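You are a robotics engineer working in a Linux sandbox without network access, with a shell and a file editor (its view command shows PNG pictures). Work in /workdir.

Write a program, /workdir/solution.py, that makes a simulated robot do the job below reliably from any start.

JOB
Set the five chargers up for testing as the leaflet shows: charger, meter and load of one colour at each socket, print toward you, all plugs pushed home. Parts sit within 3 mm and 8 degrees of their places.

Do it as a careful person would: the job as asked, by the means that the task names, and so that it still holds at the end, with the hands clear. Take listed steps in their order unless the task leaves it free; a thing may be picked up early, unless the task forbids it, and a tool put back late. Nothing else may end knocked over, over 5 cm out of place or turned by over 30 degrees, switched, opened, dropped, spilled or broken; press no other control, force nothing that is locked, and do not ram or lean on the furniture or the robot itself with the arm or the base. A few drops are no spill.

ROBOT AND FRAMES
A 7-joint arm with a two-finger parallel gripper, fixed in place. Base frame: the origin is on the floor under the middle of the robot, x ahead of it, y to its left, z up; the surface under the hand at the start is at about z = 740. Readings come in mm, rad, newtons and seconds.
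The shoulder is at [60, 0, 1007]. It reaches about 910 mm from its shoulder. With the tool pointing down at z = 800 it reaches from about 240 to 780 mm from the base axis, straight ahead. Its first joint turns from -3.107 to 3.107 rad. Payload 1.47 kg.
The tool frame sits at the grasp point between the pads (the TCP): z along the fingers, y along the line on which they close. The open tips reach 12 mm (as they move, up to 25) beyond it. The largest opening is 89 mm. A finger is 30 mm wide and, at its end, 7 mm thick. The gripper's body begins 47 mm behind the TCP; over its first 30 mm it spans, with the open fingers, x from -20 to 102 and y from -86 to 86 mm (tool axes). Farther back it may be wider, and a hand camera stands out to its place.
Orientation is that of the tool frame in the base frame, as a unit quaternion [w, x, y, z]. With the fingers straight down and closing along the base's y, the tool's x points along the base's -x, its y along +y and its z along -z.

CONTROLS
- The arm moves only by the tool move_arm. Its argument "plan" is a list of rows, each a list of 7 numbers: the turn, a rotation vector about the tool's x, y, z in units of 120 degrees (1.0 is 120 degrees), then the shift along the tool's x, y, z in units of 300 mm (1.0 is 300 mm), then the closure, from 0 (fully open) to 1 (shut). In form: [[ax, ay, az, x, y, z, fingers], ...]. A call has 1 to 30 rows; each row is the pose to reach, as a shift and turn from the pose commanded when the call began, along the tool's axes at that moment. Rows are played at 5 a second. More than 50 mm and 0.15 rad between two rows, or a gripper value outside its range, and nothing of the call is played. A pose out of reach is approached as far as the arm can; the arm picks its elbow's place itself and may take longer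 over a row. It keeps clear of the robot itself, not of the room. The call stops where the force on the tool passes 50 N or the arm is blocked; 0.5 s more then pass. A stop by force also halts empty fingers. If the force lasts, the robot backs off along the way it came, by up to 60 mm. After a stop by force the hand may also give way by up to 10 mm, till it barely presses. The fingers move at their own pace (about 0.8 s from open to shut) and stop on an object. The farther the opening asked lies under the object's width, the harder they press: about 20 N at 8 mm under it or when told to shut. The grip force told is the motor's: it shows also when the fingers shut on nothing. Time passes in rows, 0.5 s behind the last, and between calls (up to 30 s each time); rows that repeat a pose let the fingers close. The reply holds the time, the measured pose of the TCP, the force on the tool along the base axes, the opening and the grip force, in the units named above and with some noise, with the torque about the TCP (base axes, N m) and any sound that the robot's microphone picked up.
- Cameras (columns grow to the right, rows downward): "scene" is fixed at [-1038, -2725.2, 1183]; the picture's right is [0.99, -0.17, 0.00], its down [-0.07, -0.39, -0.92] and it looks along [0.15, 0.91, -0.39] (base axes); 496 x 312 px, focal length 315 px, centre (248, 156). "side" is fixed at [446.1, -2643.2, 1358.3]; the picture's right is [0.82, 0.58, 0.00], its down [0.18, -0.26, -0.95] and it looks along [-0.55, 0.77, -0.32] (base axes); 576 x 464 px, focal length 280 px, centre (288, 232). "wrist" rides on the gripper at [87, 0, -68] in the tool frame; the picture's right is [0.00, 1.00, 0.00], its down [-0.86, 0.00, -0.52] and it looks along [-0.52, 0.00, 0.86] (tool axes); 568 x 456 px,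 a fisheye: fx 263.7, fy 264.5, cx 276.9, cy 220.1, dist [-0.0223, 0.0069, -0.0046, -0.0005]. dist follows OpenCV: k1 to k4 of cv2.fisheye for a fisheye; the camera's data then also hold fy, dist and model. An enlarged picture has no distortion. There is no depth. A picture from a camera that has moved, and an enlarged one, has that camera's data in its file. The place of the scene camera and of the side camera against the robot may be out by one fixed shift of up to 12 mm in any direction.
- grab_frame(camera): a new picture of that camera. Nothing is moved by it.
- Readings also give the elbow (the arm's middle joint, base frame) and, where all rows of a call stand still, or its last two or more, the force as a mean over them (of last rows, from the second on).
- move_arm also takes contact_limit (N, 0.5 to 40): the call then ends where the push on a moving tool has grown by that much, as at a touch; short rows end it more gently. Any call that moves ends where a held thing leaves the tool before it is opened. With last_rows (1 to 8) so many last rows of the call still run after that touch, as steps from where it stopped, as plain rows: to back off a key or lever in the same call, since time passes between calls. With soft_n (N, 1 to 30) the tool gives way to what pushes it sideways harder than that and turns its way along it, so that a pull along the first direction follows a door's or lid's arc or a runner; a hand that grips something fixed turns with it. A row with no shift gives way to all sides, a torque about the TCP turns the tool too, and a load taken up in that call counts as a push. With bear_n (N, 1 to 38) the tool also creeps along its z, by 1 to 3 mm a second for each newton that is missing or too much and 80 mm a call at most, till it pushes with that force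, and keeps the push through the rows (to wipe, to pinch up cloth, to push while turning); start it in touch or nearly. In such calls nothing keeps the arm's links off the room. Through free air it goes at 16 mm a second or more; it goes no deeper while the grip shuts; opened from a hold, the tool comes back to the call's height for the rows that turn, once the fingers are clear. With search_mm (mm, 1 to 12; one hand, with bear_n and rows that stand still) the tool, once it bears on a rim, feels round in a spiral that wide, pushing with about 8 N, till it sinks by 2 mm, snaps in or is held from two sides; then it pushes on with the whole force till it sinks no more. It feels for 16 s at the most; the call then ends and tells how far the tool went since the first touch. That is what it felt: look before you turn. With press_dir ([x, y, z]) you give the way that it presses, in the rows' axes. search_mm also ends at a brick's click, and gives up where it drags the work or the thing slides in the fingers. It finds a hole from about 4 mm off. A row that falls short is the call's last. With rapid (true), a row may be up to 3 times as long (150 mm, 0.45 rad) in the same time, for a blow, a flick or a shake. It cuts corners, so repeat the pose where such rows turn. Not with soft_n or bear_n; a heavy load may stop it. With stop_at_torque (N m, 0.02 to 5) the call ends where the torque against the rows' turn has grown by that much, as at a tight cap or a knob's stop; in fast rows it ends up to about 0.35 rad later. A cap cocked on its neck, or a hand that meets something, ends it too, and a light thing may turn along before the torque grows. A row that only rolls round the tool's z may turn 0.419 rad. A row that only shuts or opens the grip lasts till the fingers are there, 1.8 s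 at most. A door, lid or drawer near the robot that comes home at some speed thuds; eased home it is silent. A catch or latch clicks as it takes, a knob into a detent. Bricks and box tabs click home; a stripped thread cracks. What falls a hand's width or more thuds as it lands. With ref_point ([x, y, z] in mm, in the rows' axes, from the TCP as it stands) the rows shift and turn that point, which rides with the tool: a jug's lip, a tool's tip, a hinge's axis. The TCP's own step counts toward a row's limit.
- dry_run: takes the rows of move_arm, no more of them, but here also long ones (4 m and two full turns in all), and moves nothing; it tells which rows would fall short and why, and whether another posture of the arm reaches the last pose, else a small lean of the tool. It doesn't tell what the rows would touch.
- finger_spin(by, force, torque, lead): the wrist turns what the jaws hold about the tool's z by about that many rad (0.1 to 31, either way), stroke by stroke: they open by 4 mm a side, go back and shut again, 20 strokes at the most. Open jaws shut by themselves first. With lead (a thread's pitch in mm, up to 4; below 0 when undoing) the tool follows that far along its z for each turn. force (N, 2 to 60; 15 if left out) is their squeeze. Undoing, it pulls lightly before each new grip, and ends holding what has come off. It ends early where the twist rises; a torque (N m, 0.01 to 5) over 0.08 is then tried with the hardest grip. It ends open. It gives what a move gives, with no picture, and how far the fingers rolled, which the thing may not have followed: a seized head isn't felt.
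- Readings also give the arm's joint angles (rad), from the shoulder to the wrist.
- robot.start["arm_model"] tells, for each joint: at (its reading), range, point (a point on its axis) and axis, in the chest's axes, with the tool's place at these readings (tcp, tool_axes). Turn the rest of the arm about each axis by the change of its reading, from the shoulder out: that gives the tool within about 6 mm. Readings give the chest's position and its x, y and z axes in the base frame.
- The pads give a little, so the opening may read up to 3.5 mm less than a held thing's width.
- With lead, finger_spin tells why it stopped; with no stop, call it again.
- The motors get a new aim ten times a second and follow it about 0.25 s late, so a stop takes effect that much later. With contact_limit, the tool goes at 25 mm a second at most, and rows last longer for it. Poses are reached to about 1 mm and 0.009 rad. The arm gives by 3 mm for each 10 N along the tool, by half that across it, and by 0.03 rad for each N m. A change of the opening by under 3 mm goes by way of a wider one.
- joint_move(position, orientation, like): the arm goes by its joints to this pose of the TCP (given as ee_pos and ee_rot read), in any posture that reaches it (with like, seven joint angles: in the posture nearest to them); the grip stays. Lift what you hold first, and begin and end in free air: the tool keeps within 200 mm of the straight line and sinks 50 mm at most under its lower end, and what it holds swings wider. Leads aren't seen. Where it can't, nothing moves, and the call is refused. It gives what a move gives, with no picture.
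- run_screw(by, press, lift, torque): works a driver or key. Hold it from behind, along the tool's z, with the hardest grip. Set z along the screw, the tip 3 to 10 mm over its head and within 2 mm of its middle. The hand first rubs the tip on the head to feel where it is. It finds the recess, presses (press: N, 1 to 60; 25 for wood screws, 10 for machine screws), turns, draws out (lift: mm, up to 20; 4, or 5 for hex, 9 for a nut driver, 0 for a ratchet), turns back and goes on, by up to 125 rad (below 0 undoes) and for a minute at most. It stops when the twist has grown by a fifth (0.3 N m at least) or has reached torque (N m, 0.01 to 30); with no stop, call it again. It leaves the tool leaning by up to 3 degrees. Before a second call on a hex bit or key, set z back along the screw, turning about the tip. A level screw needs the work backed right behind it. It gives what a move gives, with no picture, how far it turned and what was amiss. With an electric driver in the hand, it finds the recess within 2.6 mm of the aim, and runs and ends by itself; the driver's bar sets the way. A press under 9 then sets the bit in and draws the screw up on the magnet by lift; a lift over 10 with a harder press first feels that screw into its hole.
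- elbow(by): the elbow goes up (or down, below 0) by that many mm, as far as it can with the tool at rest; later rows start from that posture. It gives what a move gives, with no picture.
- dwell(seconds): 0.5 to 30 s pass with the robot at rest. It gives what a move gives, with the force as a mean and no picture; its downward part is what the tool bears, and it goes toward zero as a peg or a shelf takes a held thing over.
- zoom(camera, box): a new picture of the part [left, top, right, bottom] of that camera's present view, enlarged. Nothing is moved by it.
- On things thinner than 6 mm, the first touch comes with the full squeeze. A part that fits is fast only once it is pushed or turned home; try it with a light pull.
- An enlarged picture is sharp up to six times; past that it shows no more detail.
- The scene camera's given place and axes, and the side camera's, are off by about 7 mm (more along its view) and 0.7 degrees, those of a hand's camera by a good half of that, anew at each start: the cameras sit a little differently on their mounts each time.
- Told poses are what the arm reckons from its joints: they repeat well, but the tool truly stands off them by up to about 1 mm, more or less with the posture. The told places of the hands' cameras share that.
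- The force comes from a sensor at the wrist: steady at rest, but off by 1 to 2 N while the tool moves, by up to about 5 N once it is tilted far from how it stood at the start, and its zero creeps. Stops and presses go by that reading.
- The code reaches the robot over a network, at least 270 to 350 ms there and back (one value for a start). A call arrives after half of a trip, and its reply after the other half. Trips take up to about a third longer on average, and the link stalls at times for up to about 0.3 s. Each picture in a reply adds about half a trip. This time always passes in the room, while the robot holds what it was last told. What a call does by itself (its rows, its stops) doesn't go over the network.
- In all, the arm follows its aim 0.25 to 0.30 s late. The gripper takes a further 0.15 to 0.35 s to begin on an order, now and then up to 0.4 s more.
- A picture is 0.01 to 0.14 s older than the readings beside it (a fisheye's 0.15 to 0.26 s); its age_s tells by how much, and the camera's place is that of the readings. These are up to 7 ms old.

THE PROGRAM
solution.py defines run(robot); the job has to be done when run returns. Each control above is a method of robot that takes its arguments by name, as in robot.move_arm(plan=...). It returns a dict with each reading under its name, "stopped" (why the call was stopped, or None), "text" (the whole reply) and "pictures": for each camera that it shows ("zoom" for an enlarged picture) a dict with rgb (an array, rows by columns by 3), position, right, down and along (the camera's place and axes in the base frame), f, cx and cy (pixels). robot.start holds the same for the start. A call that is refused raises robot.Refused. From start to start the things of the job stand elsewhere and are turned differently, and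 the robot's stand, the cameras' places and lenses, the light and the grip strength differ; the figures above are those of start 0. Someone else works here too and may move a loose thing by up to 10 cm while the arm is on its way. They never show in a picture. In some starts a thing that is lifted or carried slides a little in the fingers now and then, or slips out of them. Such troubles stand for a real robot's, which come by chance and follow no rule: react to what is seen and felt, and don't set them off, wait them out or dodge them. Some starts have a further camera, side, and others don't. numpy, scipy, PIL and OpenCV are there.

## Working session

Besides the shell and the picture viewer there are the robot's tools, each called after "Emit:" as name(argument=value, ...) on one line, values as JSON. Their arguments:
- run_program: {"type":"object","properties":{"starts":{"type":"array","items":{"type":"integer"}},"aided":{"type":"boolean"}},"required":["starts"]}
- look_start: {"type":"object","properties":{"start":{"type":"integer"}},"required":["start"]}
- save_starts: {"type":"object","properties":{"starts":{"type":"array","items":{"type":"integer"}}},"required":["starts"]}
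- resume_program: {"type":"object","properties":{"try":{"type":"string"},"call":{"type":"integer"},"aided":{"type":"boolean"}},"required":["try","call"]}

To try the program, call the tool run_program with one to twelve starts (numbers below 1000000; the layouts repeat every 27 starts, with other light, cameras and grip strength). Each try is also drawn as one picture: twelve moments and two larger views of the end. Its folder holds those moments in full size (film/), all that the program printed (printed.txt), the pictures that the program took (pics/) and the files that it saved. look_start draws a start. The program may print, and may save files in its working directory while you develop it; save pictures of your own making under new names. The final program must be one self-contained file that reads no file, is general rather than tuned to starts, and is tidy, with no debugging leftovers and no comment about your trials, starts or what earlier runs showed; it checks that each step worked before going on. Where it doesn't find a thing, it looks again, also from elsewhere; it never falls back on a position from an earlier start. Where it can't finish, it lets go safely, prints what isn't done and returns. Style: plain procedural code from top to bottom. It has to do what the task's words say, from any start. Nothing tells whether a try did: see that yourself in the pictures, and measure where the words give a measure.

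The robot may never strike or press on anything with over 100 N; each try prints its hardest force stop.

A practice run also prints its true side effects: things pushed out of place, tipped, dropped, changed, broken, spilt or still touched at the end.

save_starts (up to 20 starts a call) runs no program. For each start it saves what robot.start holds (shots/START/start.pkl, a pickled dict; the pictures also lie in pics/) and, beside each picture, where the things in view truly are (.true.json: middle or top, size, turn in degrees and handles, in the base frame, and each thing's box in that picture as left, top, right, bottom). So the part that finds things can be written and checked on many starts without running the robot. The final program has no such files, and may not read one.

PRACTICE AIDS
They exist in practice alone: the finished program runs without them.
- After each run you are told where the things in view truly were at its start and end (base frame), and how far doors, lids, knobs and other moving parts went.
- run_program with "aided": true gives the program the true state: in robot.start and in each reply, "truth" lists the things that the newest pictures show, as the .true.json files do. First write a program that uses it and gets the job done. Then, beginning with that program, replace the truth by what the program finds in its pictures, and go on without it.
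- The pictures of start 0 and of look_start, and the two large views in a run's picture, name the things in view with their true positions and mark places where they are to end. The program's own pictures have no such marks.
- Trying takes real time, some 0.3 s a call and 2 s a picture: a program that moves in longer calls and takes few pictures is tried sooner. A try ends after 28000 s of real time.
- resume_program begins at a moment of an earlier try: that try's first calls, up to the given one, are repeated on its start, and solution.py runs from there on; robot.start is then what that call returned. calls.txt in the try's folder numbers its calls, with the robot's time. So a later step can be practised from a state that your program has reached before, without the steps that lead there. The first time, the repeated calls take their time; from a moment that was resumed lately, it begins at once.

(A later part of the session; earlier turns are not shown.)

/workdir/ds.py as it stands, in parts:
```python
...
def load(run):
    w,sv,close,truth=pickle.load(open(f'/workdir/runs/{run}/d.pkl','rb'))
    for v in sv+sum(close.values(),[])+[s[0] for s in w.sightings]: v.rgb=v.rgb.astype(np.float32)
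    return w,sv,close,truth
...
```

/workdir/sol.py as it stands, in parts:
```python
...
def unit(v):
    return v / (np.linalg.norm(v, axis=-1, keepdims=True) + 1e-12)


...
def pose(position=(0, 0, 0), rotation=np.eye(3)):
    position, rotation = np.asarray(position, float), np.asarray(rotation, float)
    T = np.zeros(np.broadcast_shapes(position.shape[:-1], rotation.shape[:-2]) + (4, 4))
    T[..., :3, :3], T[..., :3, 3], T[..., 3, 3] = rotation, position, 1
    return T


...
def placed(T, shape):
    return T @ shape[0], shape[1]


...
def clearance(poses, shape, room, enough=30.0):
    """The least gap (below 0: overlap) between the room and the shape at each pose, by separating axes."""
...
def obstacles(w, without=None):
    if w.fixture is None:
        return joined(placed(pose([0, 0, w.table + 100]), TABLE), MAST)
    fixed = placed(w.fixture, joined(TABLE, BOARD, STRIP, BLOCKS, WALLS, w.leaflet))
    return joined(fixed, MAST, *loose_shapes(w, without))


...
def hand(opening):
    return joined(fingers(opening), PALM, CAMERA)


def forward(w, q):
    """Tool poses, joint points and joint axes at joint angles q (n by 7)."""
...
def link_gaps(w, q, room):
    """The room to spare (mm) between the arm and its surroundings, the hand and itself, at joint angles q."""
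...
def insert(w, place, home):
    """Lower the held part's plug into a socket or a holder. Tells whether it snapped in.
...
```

```bash
cd /workdir && for d in runs/0[23]*_start*; do [ -f $d/log.txt ] && echo "$(basename $d) moved:$(grep -c 'not where it was' $d/log.txt) slipped:$(grep -c 'slipped' $d/log.txt) refused:$(grep -c '^refused' $d/log.txt) $(tail -1 $d/log.txt | cut -c1-50)"; done; grep -h -B1 "not where it was" runs/0[23]*/log.txt | cut -c1-120
```

```text
020_start21 moved:0 slipped:0 refused:0 
021_start21 moved:0 slipped:0 refused:0   pressed white False [0.5 0.7 0.5] [ 0.  -0.3  2.
022_start21 moved:0 slipped:0 refused:0 
027_start21 moved:0 slipped:0 refused:0 
028_start21 moved:0 slipped:0 refused:0 
029_start15 moved:0 slipped:0 refused:0 PRINT All five stacks are set up.
029_start19 moved:0 slipped:0 refused:3 PRINT All five stacks are set up.
029_start2 moved:0 slipped:0 refused:1 ABORT setbacks
029_start20 moved:1 slipped:1 refused:1 PRINT All five stacks are set up.
029_start24 moved:0 slipped:0 refused:5 PRINT All five stacks are set up.
029_start3 moved:0 slipped:1 refused:2 PRINT All five stacks are set up.
029_start4 moved:0 slipped:0 refused:1 PRINT All five stacks are set up.
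029_start7 moved:0 slipped:0 refused:1 PRINT All five stacks are set up.
031_start90 moved:0 slipped:0 refused:9 PRINT All five stacks are set up.
031_start91 moved:0 slipped:0 refused:2 PRINT All five stacks are set up.
031_start92 moved:0 slipped:0 refused:2 PRINT All five stacks are set up.
031_start94 moved:0 slipped:0 refused:1 PRINT Not done: red charger, green charger, blue c
031_start95 moved:0 slipped:0 refused:2 PRINT All five stacks are set up.
031_start97 moved:0 slipped:0 refused:2 PRINT All five stacks are set up.
031_start98 moved:0 slipped:0 refused:0 PRINT All five stacks are set up.
031_start99 moved:0 slipped:0 refused:0 PRINT All five stacks are set up.
032_start104 moved:0 slipped:0 refused:0 PRINT All five stacks are set up.
032_start106 moved:0 slipped:0 refused:1 PRINT All five stacks are set up.
032_start107 moved:0 slipped:0 refused:1 PRINT All five stacks are set up.
032_start118 moved:0 slipped:0 refused:0 PRINT All five stacks are set up.
032_start121 moved:0 slipped:0 refused:7 ABORT setbacks
032_start82 moved:0 slipped:0 refused:1 PRINT All five stacks are set up.
032_start83 moved:0 slipped:0 refused:2 PRINT All five stacks are set up.
032_start86 moved:0 slipped:0 refused:1 PRINT All five stacks are set up.
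  second look 0.28 144 0.2 0.2 ink 0.8
PRINT Setback: the yellow load is not where it was.
```

```bash
cd /workdir && grep -A1 "^refused" runs/0[23]*/log.txt | grep -v "^--" | sed 's/runs\///; s/\/log.txt//; s/(np.float64.*//' | cut -c1-150; grep -h REFUSED runs/0[23]*/trace.txt | sed 's/.*}//' | sort | uniq -c
```

```text
029_start19:refused [-0.03  0.49  1.57  2.48  2.95  0.29  2.71] [-0.54 -0.42  1.02  2.32  0.83  0.67  2.32]
029_start19-led [-1.87  0.29  2.45  2.38 -0.16  0.48  3.02] 
029_start19:refused [-1.87  0.29  2.45  2.38 -0.16  0.48  3.02] [-0.8  -0.12  1.42  2.45  0.79  0.26  2.29]
029_start19-led [-1.55  0.06  2.15  2.5   0.31  0.17  2.64] 
029_start19:refused [ 1.43  0.52 -0.03  1.82 -2.03  0.44  2.31] [ 0.39 -0.07  0.71  2.4  -0.38  0.32 -2.48]
029_start19-led [ 0.97 -0.05  0.13  2.39 -0.48  0.34 -2.4 ] 
029_start2:refused [ 1.61  0.67 -0.03  1.53 -0.65  1.78  2.52] [ 2.23 -0.39 -1.64  2.46 -1.11  0.27 -2.4 ]
029_start2-led [ 2.13 -0.1  -1.48  2.56 -0.23  0.07 -3.06] 
029_start20:refused [ 1.15  0.1   0.18  2.24 -0.77  0.76 -1.39] [ 2.06 -0.6  -1.36  2.56 -2.55  0.45  2.06]
029_start20-led [ 1.48 -0.17 -0.72  2.49 -2.98  0.27  2.89] 
029_start24:refused [ 1.85  0.24 -0.07  2.17 -1.02  1.14  2.6 ] [ 2.2  -0.14 -0.9   2.51 -1.79  0.48 -1.06]
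029_start24-led [ 1.44 -0.08 -0.17  2.49 -1.78  0.39 -1.02] 
029_start24:refused [ 1.16  0.7   0.11  1.46 -0.43  0.51 -2.54] [ 0.65  0.19  0.3   2.12 -2.47  0.27  2.52]
029_start24-led [ 1.83  0.42 -0.84  2.41  0.1  -0.56  0.3 ] 
029_start24:refused [ 1.83  0.42 -0.84  2.41  0.1  -0.56  0.3 ] [ 0.65  0.29  0.33  2.15 -2.59  0.39  2.63]
029_start24-led [ 1.86  0.66 -0.92  2.4  -0.07 -0.68  0.61] 
029_start24:refused [ 1.4   0.29 -0.14  1.97 -0.6   0.95 -1.24] [ 0.65  0.2   0.31  2.12 -2.47  0.28  2.52]
029_start24-led [ 1.21  0.21 -0.27  2.08 -2.58  0.21  2.71] 
029_start24:refused [ 1.3  -0.37 -1.15  2.64  0.96  0.26 -1.76] [ 2.58 -0.34 -1.55  2.13 -1.38  0.41 -1.9 ]
029_start24-led [ 1.5   0.   -0.6   2.2  -0.84  0.12 -2.23] 
029_start3:refused [ 0.33 -0.14 -0.52  2.32  1.66  0.75  1.83] [ 0.81 -0.51 -1.26  2.65  2.87  0.27  2.79]
029_start3-led [ 0.65 -0.38 -1.05  2.68  2.71  0.32  3.08] 
029_start3:refused [ 0.75 -0.46 -1.18  2.66  2.77  0.28  2.95] [-0.05 -0.37 -0.2   2.67  2.24  0.2  -2.44]
029_start3-led [-0.56 -0.4   0.3   2.72  2.12  0.35 -2.21] 
029_start4:refused [ 1.44  0.33  0.07  1.91 -0.67  0.96 -1.24] [ 1.29 -0.09  0.07  2.54 -2.05  0.55  2.44]
029_start4-led [ 1.46 -0.09 -0.1   2.55 -2.06  0.57  2.44] 
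029_start7:refused [ 1.52  1.01 -0.14  0.75 -0.06  1.31 -1.97] [0.44 1.04 0.13 0.66 0.05 1.49 1.29]
029_start7-led [ 0.66  1.08 -0.53  0.64  0.62  1.57  1.13] 
031_start90:refused [-0.87  0.16  1.72  2.73 -1.28  1.3   2.72] [-0.19 -0.03  1.03  2.38 -0.77  1.4   2.72]
031_start90-led [-0.77  0.14  1.65  2.37 -0.87  1.51  2.81] 
031_start90:refused [-0.77  0.14  1.65  2.37 -0.87  1.51  2.81] [-0.8  -0.46  0.48  2.56  0.69  0.58  2.32]
031_start90-led [-2.82  0.52  2.5   2.6  -0.32  0.48  3.06] 
031_start90:refused [ 0.74 -0.55 -1.13  2.65 -2.18  0.1   1.61] [-0.41  0.62  0.79  1.61  0.02  2.08 -2.63]
031_start90-led [ 0.25  0.49 -0.06  1.6   0.22  2.12 -2.96] 
031_start90:refused [ 0.95 -0.33 -0.19  2.62  2.8  -0.71  1.39] [ 0.28  0.29 -0.05  1.92  0.02  0.94 -0.83]
031_start90-led [ 0.53  0.3  -0.33  1.92  0.12  0.94 -0.9 ] 
031_start90:refused [ 2.03 -0.12 -0.78  2.76  1.9  -0.58  2.22] [ 1.72 -0.19 -0.47  2.39  1.14  0.27  2.22]
031_start90-led [ 2.96 -0.89 -1.28  2.08  1.93 -0.65  1.03] 
031_start90:refused [ 2.96 -0.89 -1.28  2.08  1.93 -0.65  1.03] [ 1.18 -0.3  -0.84  2.45  1.49  0.26 -0.13]
031_start90-led [ 1.94 -1.09 -1.21  2.29  1.68 -0.59 -0.73] 
031_start90:refused [ 1.94 -1.09 -1.21  2.29  1.68 -0.59 -0.73] [ 0.63 -0.41 -1.21  2.5   1.85  0.25 -2.48]
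031_start90-led [ 0.95 -1.14 -1.31  2.56  1.26 -0.46 -2.23] 
031_start90:refused [ 0.95 -1.14 -1.31  2.56  1.26 -0.46 -2.23] [ 0.92 -0.01 -1.61  2.54  2.02  0.65 -2.52]
031_start90-led [ 1.   -1.35 -1.46  2.61  0.99 -0.59 -2.2 ] 
031_start90:refused [ 0.11 -0.38 -0.98  2.35  1.81  0.94  2.71] [ 0.57 -0.61 -0.5   2.58 -0.54  0.64 -2.71]
031_start90-led [ 0.69 -0.65 -0.61  2.56 -0.65  0.68 -2.62] 
031_start91:refused [ 0.39 -0.29  0.94  2.65 -1.13  0.16 -1.46] [-0.01 -0.18  0.85  2.22 -2.81 -0.18  2.94]
031_start91-led [ 0.31 -0.27  0.54  2.7  -0.26 -0.2   0.4 ] 
031_start91:refused [ 0.31 -0.27  0.54  2.7  -0.26 -0.2   0.4 ] [-0.61  0.19  1.44  2.43 -2.47  0.25  2.36]
031_start91-led [-1.02 -0.37  1.86  2.72 -0.31 -0.6   0.58] 
031_start92:refused [ 1.44  0.49  0.1   1.76 -0.71  0.6  -1.87] [ 1.87  0.23 -0.32  2.18 -1.73  0.61  2.29]
031_start92-led [ 1.95  0.24 -0.4   2.18 -1.72  0.6   2.28] 
031_start92:refused [-0.35  0.69  0.79  1.43 -1.23  0.71  0.23] [-1.35  0.32  1.82  2.19 -2.15 -0.1  -1.4 ]
031_start92-led [-1.32  0.26  1.87  2.07 -2.74 -0.16 -0.72] 
031_start94:refused [-0.88 -0.48  0.19  2.23  0.84  1.53 -1.31] [-1.05 -0.88  0.67  2.85  1.39  1.26 -1.33]
031_start94-led [-0.76 -0.74  0.45  2.86  1.28  1.03 -1.28] 
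031_start95:refused [-0.19  0.36  1.56  2.56 -1.65  1.33  2.48] [ 0.06  0.43 -0.19  1.4   0.01  1.84 -0.13]
031_start95-led [-0.9   0.8   1.3   1.37 -0.58  2.01  0.37] 
031_start95:refused [ 0.27 -0.15  0.31  2.53 -0.74  0.57 -1.56] [-0.22 -0.16  0.72  2.58 -2.19  0.45  2.59]
031_start95-led [ 0.14 -0.13  0.36  2.59 -2.18  0.49  2.55] 
031_start97:refused [ 2.31 -0.03 -0.82  2.53  2.54  0.47 -2.77] [ 0.77  0.08 -0.27  2.23  0.46  0.36  2.48]
031_start97-led [ 1.83  0.44 -1.42  2.16  1.07  0.63  2.08] 
031_start97:refused [ 1.39  0.16 -0.08  2.13 -0.63  0.96 -1.17] [-0.58  0.16  1.42  2.32 -2.69  0.29  2.59]
031_start97-led [ 1.05  0.03 -0.2   2.3  -2.88  0.24  2.93] 
032_start106:refused [ 0.87  0.55  0.54  1.79 -0.78  0.44 -2.44] [ 1.9  -0.02 -0.65  2.4  -2.08  0.47  2.36]
032_start106-led [ 1.21 -0.02  0.04  2.4  -2.09  0.46  2.4 ] 
032_start107:refused [ 0.62  0.61  0.12  1.54  0.71  1.15 -1.99] [ 0.35 -0.37  0.53  2.57 -1.79 -0.07 -1.17]
032_start107-led [ 1.02 -0.33 -0.07  2.62 -1.71  0.15 -1.34] 
032_start121:refused [ 0.07  0.03  0.2   2.   -1.04  0.62  1.82] [-0.62 -0.47  0.79  2.4  -2.6  -0.24  2.94]
032_start121-led [ 0.01 -0.47  0.13  2.73 -1.31  0.05  1.43] 
032_start121:refused [ 1.42 -0.26 -0.49  2.55  2.71 -0.75  0.65] [ 0.89  0.06 -0.22  2.16  1.36  0.12 -0.  ]
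032_start121-led [ 2.38 -0.25 -1.72  2.31  0.37 -0.1   0.78] 
032_start121:refused [ 2.38 -0.25 -1.72  2.31  0.37 -0.1   0.78] [ 0.38  0.39  0.03  1.77 -0.01  0.98 -0.63]
032_start121-led [ 2.71 -0.64 -2.11  1.74 -0.6   1.12 -0.25] 
032_start121:refused [ 2.71 -0.64 -2.11  1.74 -0.6   1.12 -0.25] [ 0.39  0.46  0.02  1.82 -0.01  0.86 -0.63]
032_start121-led [ 1.09  0.62 -0.8   1.8   0.53  0.96 -0.99] 
032_start121:refused [ 0.65 -0.26 -1.6   2.    0.49  1.5   2.09] [ 2.13  0.4  -2.5   2.58  0.88  0.54  2.09]
032_start121-led [ 0.22 -0.41 -0.62  2.65 -0.1   0.35  2.8 ] 
032_start121:refused [-1.03  0.71  0.23  1.54  0.84  1.42 -2.25] [-0.74 -0.3   0.4   2.58  0.72  0.43  2.21]
032_start121-led [-0.58 -0.29  0.24  2.59  0.63  0.4   2.28] 
032_start121:refused [-1.03  0.7   0.22  1.55  0.85  1.42 -2.25] [-0.74 -0.3   0.4   2.58  0.72  0.43  2.21]
032_start121-led [-0.58 -0.29  0.24  2.59  0.64  0.4   2.27] 
032_start82:refused [-1.62 -0.16  1.5   2.41 -1.45  0.72  2.25] [-1.55 -0.45  0.73  2.6   0.75  0.44  2.52]
032_start82-led [-1.26 -0.38  0.43  2.62  0.48  0.37  2.71] 
032_start83:refused [ 1.6   0.66 -0.02  1.54 -0.65  1.78  2.52] [ 2.23 -0.39 -1.63  2.46 -1.11  0.27 -2.4 ]
032_start83-led [ 2.13 -0.09 -1.47  2.56 -0.21  0.08 -3.08] 
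032_start83:refused [ 0.04 -0.21  0.3   2.67  2.14  0.38 -2.35] [-0.29 -0.43  0.82  2.43  1.05  0.5   2.13]
032_start83-led [-0.06 -0.35  0.62  2.45  0.91  0.41  2.22] 
032_start86:refused [ 0.77  0.19  0.08  1.94 -0.01  1.02  0.06] [ 1.94  0.56  0.45  1.47 -0.83  1.78  2.55]
032_start86-led [ 1.97  0.56  0.42  1.48 -0.82  1.78  2.54] 
     45  it found no way there; nothing moved
```

```bash
cd /workdir && cat > t32.py <<'E'
import sys,re,glob,pickle; sys.path.insert(0,'/workdir')
import numpy as np, sol
rows=[]
for d in sorted(glob.glob('runs/029_*')+glob.glob('runs/03[12]_*')):
    w=pickle.load(open(d+'/w.pkl','rb')); last=None
    for l in open(d+'/trace.txt'):
        if ' joint_move ' in l and 'REFUSED' not in l:
            v=[eval(x) for x in re.findall(r'\[[^\]]*\]',l)]; t=float(l.split()[1])
            if last is not None: rows.append((d,w,last[0],np.array(v[0]),1,t-last[1],np.array(v[3])))
            last=(np.array(v[3]),t)
        elif l.startswith('# refused'):
            a,b=[np.array([float(x) for x in s.split()]) for s in re.findall(r'\[([^\]]*)\]',l)]
            rows.append((d,w,a,b,0,0,b)); last=None
        elif ' move_arm ' in l: last=None
out=[]
for d,w,a,b,ok,dt,got in rows:
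    s=np.linspace(0,1,60)[:,None]; q=a+s*(b-a); T,P,A=sol.forward(w,q); p=T[:,:3,3]
    line=p[0]+s*(p[-1]-p[0]); u=sol.unit(p[-1]-p[0]); L=np.linalg.norm(p[-1]-p[0])
    seg=p[0]+np.clip((p-p[0])@u,0,L)[:,None]*u
    far=sol.placed(sol.pose([0,0,-5000]),sol.TABLE)
    out.append(dict(ok=ok,same=np.linalg.norm(p-line,axis=1).max(),seg=np.linalg.norm(p-seg,axis=1).max(),sink=min(p[0,2],p[-1,2])-p[:,2].min(),
       gap=sol.link_gaps(w,q,far).min(),mx=np.abs(b-a).max(),d7=abs(b-a)[6],d5=abs(b-a)[4],q6=q[:,5].min(),q4=q[:,3].max(),L=L,dt=dt,miss=np.abs(got-b).max(),a=a,b=b,run=d))
pickle.dump(out,open('jm2.pkl','wb'))
print(len(out),sum(o['ok'] for o in out))
for k in ('same','seg','sink','gap','mx','d7','d5','q6','q4','L','miss'):
    print(k,[np.percentile([o[k] for o in out if o['ok']==ok],[0,5,25,50,75,95,99,100]).round(2).tolist() for ok in (1,0)])
for o in out:
    if not o['ok']: print({k:round(float(v),2) for k,v in o.items() if k not in('a','b','run','ok','dt','miss')})
E
timeout 500 python3 t32.py
```

```text
3798 3753
same [[0.02, 0.74, 2.36, 15.49, 38.53, 100.27, 201.78, 263.52], [7.25, 17.13, 47.83, 67.89, 107.35, 208.59, 260.68, 272.94]]
seg [[0.01, 0.72, 1.91, 10.96, 29.97, 92.88, 167.21, 213.65], [2.59, 7.83, 38.14, 50.03, 86.72, 158.55, 220.04, 250.11]]
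sink [[0.0, 0.0, 0.0, 0.0, 0.1, 15.9, 32.5, 40.58], [0.0, 0.0, 0.0, 0.0, 4.78, 38.79, 74.38, 84.12]]
gap [[-2.74, 41.16, 59.43, 67.01, 80.02, 94.97, 103.67, 112.54], [-0.85, 8.93, 35.76, 47.05, 53.48, 90.02, 94.56, 96.2]]
mx [[0.04, 0.11, 0.26, 0.97, 1.62, 3.1, 4.05, 5.49], [0.62, 0.89, 1.75, 2.69, 4.4, 5.21, 5.41, 5.42]]
d7 [[0.0, 0.0, 0.07, 0.45, 1.47, 3.1, 4.05, 5.49], [0.0, 0.0, 0.73, 2.49, 4.4, 5.21, 5.41, 5.42]]
d5 [[0.0, 0.0, 0.04, 0.25, 0.89, 1.73, 2.72, 3.14], [0.11, 0.14, 0.55, 1.3, 2.04, 2.47, 2.74, 2.78]]
q6 [[-0.77, 0.12, 0.58, 0.75, 0.96, 1.33, 1.67, 1.98], [-0.75, -0.64, -0.1, 0.29, 0.48, 1.29, 1.32, 1.33]]
q4 [[0.71, 1.39, 1.92, 2.26, 2.54, 2.8, 2.85, 2.86], [0.75, 1.98, 2.4, 2.55, 2.6, 2.72, 2.81, 2.85]]
L [[1.05, 47.21, 52.58, 98.97, 165.07, 405.44, 548.19, 843.8], [45.34, 50.88, 107.17, 198.87, 348.04, 527.14, 574.97, 595.17]]
miss [[0.0, 0.01, 0.01, 0.02, 0.05, 0.11, 0.21, 0.53], [0.0, 0.0, 0.0, 0.0, 0.0, 0.0, 0.0, 0.0]]
{'same': 105.49, 'seg': 105.31, 'sink': 2.73, 'gap': 50.4, 'mx': 2.12, 'd7': 0.39, 'd5': 2.12, 'q6': 0.29, 'q4': 2.48, 'L': 524.11}
{'same': 49.66, 'seg': 24.59, 'sink': 10.9, 'gap': 45.45, 'mx': 1.07, 'd7': 0.73, 'd5': 0.95, 'q6': 0.26, 'q4': 2.45, 'L': 98.9}
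{'same': 17.55, 'seg': 15.75, 'sink': 0.0, 'gap': 43.73, 'mx': 4.79, 'd7': 4.79, 'd5': 1.65, 'q6': 0.32, 'q4': 2.4, 'L': 236.79}
{'same': 165.1, 'seg': 148.06, 'sink': 0.0, 'gap': 42.83, 'mx': 4.92, 'd7': 4.92, 'd5': 0.46, 'q6': 0.27, 'q4': 2.46, 'L': 259.4}
{'same': 129.95, 'seg': 104.1, 'sink': 0.0, 'gap': 55.85, 'mx': 3.45, 'd7': 3.45, 'd5': 1.78, 'q6': 0.45, 'q4': 2.56, 'L': 189.7}
{'same': 48.75, 'seg': 38.63, 'sink': 0.0, 'gap': 49.71, 'mx': 3.66, 'd7': 3.66, 'd5': 0.77, 'q6': 0.48, 'q4': 2.51, 'L': 96.71}
{'same': 48.22, 'seg': 47.12, 'sink': 0.0, 'gap': 46.05, 'mx': 5.06, 'd7': 5.06, 'd5': 2.04, 'q6': 0.27, 'q4': 2.12, 'L': 230.26}
{'same': 157.95, 'seg': 141.55, 'sink': 84.12, 'gap': 15.06, 'mx': 2.69, 'd7': 2.33, 'd5': 2.69, 'q6': -0.56, 'q4': 2.41, 'L': 50.81}
{'same': 68.62, 'seg': 31.02, 'sink': 0.0, 'gap': 46.86, 'mx': 3.76, 'd7': 3.76, 'd5': 1.87, 'q6': 0.28, 'q4': 2.12, 'L': 107.17}
{'same': 36.32, 'seg': 36.28, 'sink': 0.0, 'gap': 48.15, 'mx': 2.34, 'd7': 0.14, 'd5': 2.34, 'q6': 0.26, 'q4': 2.64, 'L': 419.44}
{'same': 79.57, 'seg': 78.1, 'sink': 0.0, 'gap': 51.19, 'mx': 1.21, 'd7': 0.96, 'd5': 1.21, 'q6': 0.27, 'q4': 2.65, 'L': 237.88}
{'same': 17.03, 'seg': 2.59, 'sink': 0.0, 'gap': 40.29, 'mx': 5.39, 'd7': 5.39, 'd5': 0.53, 'q6': 0.2, 'q4': 2.67, 'L': 52.7}
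{'same': 47.83, 'seg': 47.32, 'sink': 0.0, 'gap': 57.29, 'mx': 3.68, 'd7': 3.68, 'd5': 1.38, 'q6': 0.55, 'q4': 2.54, 'L': 82.46}
{'same': 65.35, 'seg': 65.29, 'sink': 4.78, 'gap': 85.63, 'mx': 3.26, 'd7': 3.26, 'd5': 0.11, 'q6': 1.31, 'q4': 0.75, 'L': 595.17}
{'same': 13.55, 'seg': 8.26, 'sink': 0.0, 'gap': 96.2, 'mx': 0.69, 'd7': 0.0, 'd5': 0.51, 'q6': 1.3, 'q4': 2.73, 'L': 89.27}
{'same': 120.36, 'seg': 82.55, 'sink': 61.98, 'gap': 58.46, 'mx': 1.56, 'd7': 0.49, 'd5': 1.56, 'q6': 0.58, 'q4': 2.56, 'L': 267.02}
{'same': 245.07, 'seg': 181.78, 'sink': 32.9, 'gap': 46.76, 'mx': 4.24, 'd7': 4.24, 'd5': 2.2, 'q6': 0.1, 'q4': 2.65, 'L': 198.87}
{'same': 219.46, 'seg': 161.18, 'sink': 0.0, 'gap': 2.8, 'mx': 2.78, 'd7': 2.22, 'd5': 2.78, 'q6': -0.71, 'q4': 2.62, 'L': 303.58}
{'same': 52.97, 'seg': 48.99, 'sink': 0.0, 'gap': 13.51, 'mx': 0.85, 'd7': 0.0, 'd5': 0.76, 'q6': -0.58, 'q4': 2.76, 'L': 352.68}
{'same': 107.35, 'seg': 105.85, 'sink': 0.0, 'gap': 7.97, 'mx': 1.78, 'd7': 1.16, 'd5': 0.44, 'q6': -0.65, 'q4': 2.45, 'L': 449.26}
{'same': 54.52, 'seg': 53.89, 'sink': 0.0, 'gap': 12.76, 'mx': 1.75, 'd7': 1.75, 'd5': 0.17, 'q6': -0.59, 'q4': 2.5, 'L': 422.32}
{'same': 57.12, 'seg': 47.05, 'sink': 18.18, 'gap': 21.69, 'mx': 1.13, 'd7': 0.29, 'd5': 0.76, 'q6': -0.46, 'q4': 2.56, 'L': 48.52}
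{'same': 94.17, 'seg': 33.21, 'sink': 14.73, 'gap': 56.03, 'mx': 5.42, 'd7': 5.42, 'd5': 2.35, 'q6': 0.64, 'q4': 2.58, 'L': 348.04}
{'same': 54.86, 'seg': 44.67, 'sink': 0.0, 'gap': 34.22, 'mx': 4.4, 'd7': 4.4, 'd5': 1.68, 'q6': -0.18, 'q4': 2.65, 'L': 220.65}
{'same': 86.46, 'seg': 58.82, 'sink': 30.24, 'gap': 33.37, 'mx': 2.21, 'd7': 1.96, 'd5': 2.21, 'q6': -0.2, 'q4': 2.7, 'L': 97.63}
{'same': 7.25, 'seg': 6.55, 'sink': 0.0, 'gap': 53.48, 'mx': 4.16, 'd7': 4.16, 'd5': 1.02, 'q6': 0.6, 'q4': 2.18, 'L': 82.95}
{'same': 107.52, 'seg': 102.99, 'sink': 0.0, 'gap': 35.76, 'mx': 1.63, 'd7': 1.63, 'd5': 0.92, 'q6': -0.1, 'q4': 2.19, 'L': 358.6}
{'same': 40.21, 'seg': 40.15, 'sink': 0.0, 'gap': 90.68, 'mx': 0.62, 'd7': 0.02, 'd5': 0.55, 'q6': 1.26, 'q4': 2.85, 'L': 188.2}
{'same': 97.62, 'seg': 70.58, 'sink': 4.01, 'gap': 92.46, 'mx': 2.61, 'd7': 2.61, 'd5': 1.66, 'q6': 1.33, 'q4': 2.56, 'L': 457.62}
{'same': 17.7, 'seg': 7.73, 'sink': 0.0, 'gap': 51.5, 'mx': 4.15, 'd7': 4.15, 'd5': 1.45, 'q6': 0.45, 'q4': 2.58, 'L': 45.34}
{'same': 67.89, 'seg': 64.39, 'sink': 0.0, 'gap': 47.05, 'mx': 5.25, 'd7': 5.25, 'd5': 2.08, 'q6': 0.36, 'q4': 2.53, 'L': 527.9}
{'same': 68.01, 'seg': 46.31, 'sink': 0.0, 'gap': 47.68, 'mx': 3.76, 'd7': 3.76, 'd5': 2.06, 'q6': 0.29, 'q4': 2.32, 'L': 147.66}
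{'same': 20.45, 'seg': 20.16, 'sink': 11.09, 'gap': 47.48, 'mx': 4.8, 'd7': 4.8, 'd5': 1.3, 'q6': 0.44, 'q4': 2.4, 'L': 179.74}
{'same': 147.56, 'seg': 138.55, 'sink': 2.55, 'gap': 36.16, 'mx': 2.5, 'd7': 0.82, 'd5': 2.5, 'q6': -0.07, 'q4': 2.57, 'L': 185.78}
{'same': 107.18, 'seg': 86.72, 'sink': 0.0, 'gap': 32.03, 'mx': 1.56, 'd7': 1.12, 'd5': 1.56, 'q6': -0.24, 'q4': 2.4, 'L': 198.94}
{'same': 62.91, 'seg': 39.39, 'sink': 0.0, 'gap': -0.85, 'mx': 1.35, 'd7': 0.65, 'd5': 1.35, 'q6': -0.75, 'q4': 2.55, 'L': 365.77}
{'same': 107.38, 'seg': 64.05, 'sink': 0.0, 'gap': 35.31, 'mx': 2.0, 'd7': 1.41, 'd5': 0.38, 'q6': -0.1, 'q4': 2.31, 'L': 163.87}
{'same': 272.94, 'seg': 250.11, 'sink': 0.0, 'gap': 67.5, 'mx': 2.32, 'd7': 0.38, 'd5': 0.59, 'q6': 0.86, 'q4': 1.82, 'L': 51.14}
{'same': 79.79, 'seg': 50.03, 'sink': 39.28, 'gap': 59.22, 'mx': 1.48, 'd7': 0.0, 'd5': 0.39, 'q6': 0.54, 'q4': 2.58, 'L': 165.48}
{'same': 39.67, 'seg': 38.86, 'sink': 0.0, 'gap': 52.66, 'mx': 4.46, 'd7': 4.46, 'd5': 0.12, 'q6': 0.43, 'q4': 2.58, 'L': 163.31}
{'same': 39.08, 'seg': 38.14, 'sink': 0.0, 'gap': 52.66, 'mx': 4.46, 'd7': 4.46, 'd5': 0.13, 'q6': 0.43, 'q4': 2.58, 'L': 163.66}
{'same': 54.62, 'seg': 52.1, 'sink': 36.83, 'gap': 53.38, 'mx': 2.2, 'd7': 0.27, 'd5': 2.2, 'q6': 0.44, 'q4': 2.6, 'L': 237.36}
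{'same': 161.86, 'seg': 144.16, 'sink': 0.0, 'gap': 42.93, 'mx': 4.92, 'd7': 4.92, 'd5': 0.46, 'q6': 0.27, 'q4': 2.46, 'L': 253.96}
{'same': 21.38, 'seg': 14.62, 'sink': 0.0, 'gap': 45.52, 'mx': 4.48, 'd7': 4.48, 'd5': 1.09, 'q6': 0.38, 'q4': 2.67, 'L': 176.32}
{'same': 68.07, 'seg': 67.51, 'sink': 7.94, 'gap': 87.37, 'mx': 2.49, 'd7': 2.49, 'd5': 0.82, 'q6': 1.02, 'q4': 1.94, 'L': 549.25}
```

```bash
cd /workdir && cat > t33.py <<'E'
import sys,re,glob,pickle; sys.path.insert(0,'/workdir')
import numpy as np, sol
w=pickle.load(open('runs/032_start121/w.pkl','rb'))
a=np.array([0.22,-0.41,-0.62,2.65,-0.1,0.35,2.8]); b=np.array([1.95,0.305,-2.265,2.609,1.089,0.421,1.908])
q=a+np.linspace(0,1,15)[:,None]*(b-a); T=sol.forward(w,q)[0]
room=sol.obstacles(w)
for t,qq in zip(T,q):
    print(t[:3,3].round(), sol.clearance(t,sol.hand(36),room,100).round(), sol.clearance(t@w.grip,sol.KINDS['charger'].solid,room,100).round(), sol.link_gaps(w,qq[None],room).round())
out=pickle.load(open('jm2.pkl','rb'))
ok=[o for o in out if o['ok']]
for lo,hi in ((0,.3),(.3,.6),(.6,1),(1,1.5),(1.5,2),(2,3),(3,4),(4,6)):
    print(lo,hi,len([1 for o in ok if lo<o['mx']<=hi]),len([1 for o in out if not o['ok'] and lo<o['mx']<=hi]),np.percentile([o['dt'] for o in ok if lo<o['mx']<=hi],[0,10,50,90,99,100]).round(1))
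for lo,hi in ((-1,0),(0,.2),(.2,.35),(.35,.5),(.5,.7),(.7,1),(1,3)):
    print('q6',lo,hi,len([1 for o in ok if lo<o['q6']<=hi]),len([1 for o in out if not o['ok'] and lo<o['q6']<=hi]))
E
timeout 500 python3 t33.py
```

```text
[ 475. -142.  945.] [80.] [50.] [55.]
[ 473. -133.  917.] [58.] [23.] [54.]
[ 469. -125.  890.] [37.] [13.] [52.]
[ 463. -119.  866.] [16.] [4.] [51.]
[ 457. -116.  846.] [12.] [5.] [51.]
[ 450. -115.  829.] [15.] [-0.] [50.]
[ 444. -116.  817.] [4.] [3.] [50.]
[ 440. -119.  809.] [9.] [-2.] [50.]
[ 438. -124.  807.] [11.] [-4.] [50.]
[ 439. -130.  810.] [10.] [-1.] [51.]
[ 442. -136.  818.] [8.] [5.] [52.]
[ 448. -141.  831.] [20.] [2.] [53.]
[ 456. -144.  849.] [20.] [4.] [55.]
[ 466. -145.  871.] [22.] [21.] [56.]
[ 476. -144.  898.] [36.] [28.] [58.]
0 0.3 998 0 [1.  1.2 1.3 3.4 4.8 5.8]
0.3 0.6 316 0 [1.3 1.4 2.5 4.1 5.2 9.1]
0.6 1 617 3 [1.6 1.9 2.9 4.6 6.8 9.3]
1 1.5 775 5 [ 2.1  2.4  4.3  5.3  7.4 10.5]
1.5 2 353 6 [2.7 2.9 5.  6.4 7.4 8.8]
2 3 462 10 [ 3.2  3.6  5.7  7.2  9.1 10.5]
3 4 186 6 [ 4.4  5.   6.7  7.5  9.6 10.4]
4 6 46 15 [5.6 6.6 7.5 8.6 8.8 8.9]
q6 -1 0 157 13
q6 0 0.2 61 2
q6 0.2 0.35 189 10
q6 0.35 0.5 198 9
q6 0.5 0.7 957 5
q6 0.7 1 1403 1
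q6 1 3 788 5
```

```bash
cd /workdir && grep -c TRUE runs/*/trace.txt | grep -v ":0"; grep -h "TRUE.*\(strip\|board\|leaflet\)" runs/*/trace.txt | head -20; grep -il "someone\|moved" runs/*/printed.txt | head
```

```text
runs/015_start0/trace.txt:2
runs/016_start12/trace.txt:452
runs/016_start21/trace.txt:141
runs/016_start6/trace.txt:578
runs/018_start0/trace.txt:286
runs/018_start12/trace.txt:300
runs/018_start21/trace.txt:333
runs/019_start21/trace.txt:50
runs/021_start21/trace.txt:8
runs/022_start21/trace.txt:32
runs/027_start21/trace.txt:78
runs/028_start21/trace.txt:14
runs/029_start15/trace.txt:274
runs/029_start19/trace.txt:296
runs/029_start2/trace.txt:293
runs/029_start20/trace.txt:344
runs/029_start24/trace.txt:383
runs/029_start3/trace.txt:265
runs/029_start4/trace.txt:264
runs/029_start7/trace.txt:272
      TRUE black test strip (503.0, -115.0, 769.0, -90.0, 0) -> (504.0, -115.0, 769.0, -90.0, 0)
      TRUE grey test board (448.0, -115.0, 754.0, -90.0, 0) -> (449.0, -115.0, 754.0, -90.0, 0)
      TRUE black test strip (504.0, -115.0, 769.0, -90.0, 0) -> (504.0, -116.0, 769.0, -90.0, 0)
      TRUE grey test board (449.0, -115.0, 754.0, -90.0, 0) -> (448.0, -116.0, 754.0, -90.0, 0)
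      TRUE black test strip (504.0, -116.0, 769.0, -90.0, 0) -> (505.0, -116.0, 769.0, -90.0, 0)
      TRUE black test strip (505.0, -116.0, 769.0, -90.0, 0) -> (504.0, -116.0, 769.0, -90.0, 0)
      TRUE black test strip (543.0, 380.0, 769.0, -45.0, 0) -> (543.0, 381.0, 769.0, -45.0, 0)
      TRUE black test strip (543.0, 381.0, 769.0, -45.0, 0) -> (544.0, 381.0, 769.0, -45.0, 0)
      TRUE grey test board (504.0, 342.0, 754.0, -45.0, 0) -> (505.0, 342.0, 754.0, -45.0, 0)
      TRUE black test strip (402.0, 451.0, 769.0, -45.0, 0) -> (424.0, 436.0, 769.0, -46.0, 0)
      TRUE black test strip (424.0, 436.0, 769.0, -46.0, 0) -> (453.0, 412.0, 769.0, -46.0, 0)
      TRUE black test strip (453.0, 412.0, 769.0, -46.0, 0) -> (460.0, 406.0, 769.0, -47.0, 0)
      TRUE black test strip (460.0, 406.0, 769.0, -47.0, 0) -> (453.0, 409.0, 769.0, -45.0, 0)
      TRUE black test strip (453.0, 409.0, 769.0, -45.0, 0) -> (450.0, 408.0, 769.0, -44.0, 0)
      TRUE black test strip (450.0, 408.0, 769.0, -44.0, 0) -> (448.0, 406.0, 769.0, -45.0, 0)
      TRUE black test strip (448.0, 406.0, 769.0, -45.0, 0) -> (447.0, 405.0, 769.0, -45.0, 0)
      TRUE black test strip (447.0, 405.0, 769.0, -45.0, 0) -> (445.0, 404.0, 769.0, -44.0, 0)
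      TRUE black test strip (445.0, 404.0, 769.0, -44.0, 0) -> (444.0, 403.0, 769.0, -44.0, 0)
      TRUE black test strip (444.0, 403.0, 769.0, -44.0, 0) -> (443.0, 403.0, 769.0, -44.0, 0)
      TRUE black test strip (443.0, 403.0, 769.0, -44.0, 0) -> (440.0, 401.0, 769.0, -43.0, 0)
runs/012_start0/printed.txt
runs/012_start22/printed.txt
runs/012_start8/printed.txt
runs/033_start121/printed.txt
```

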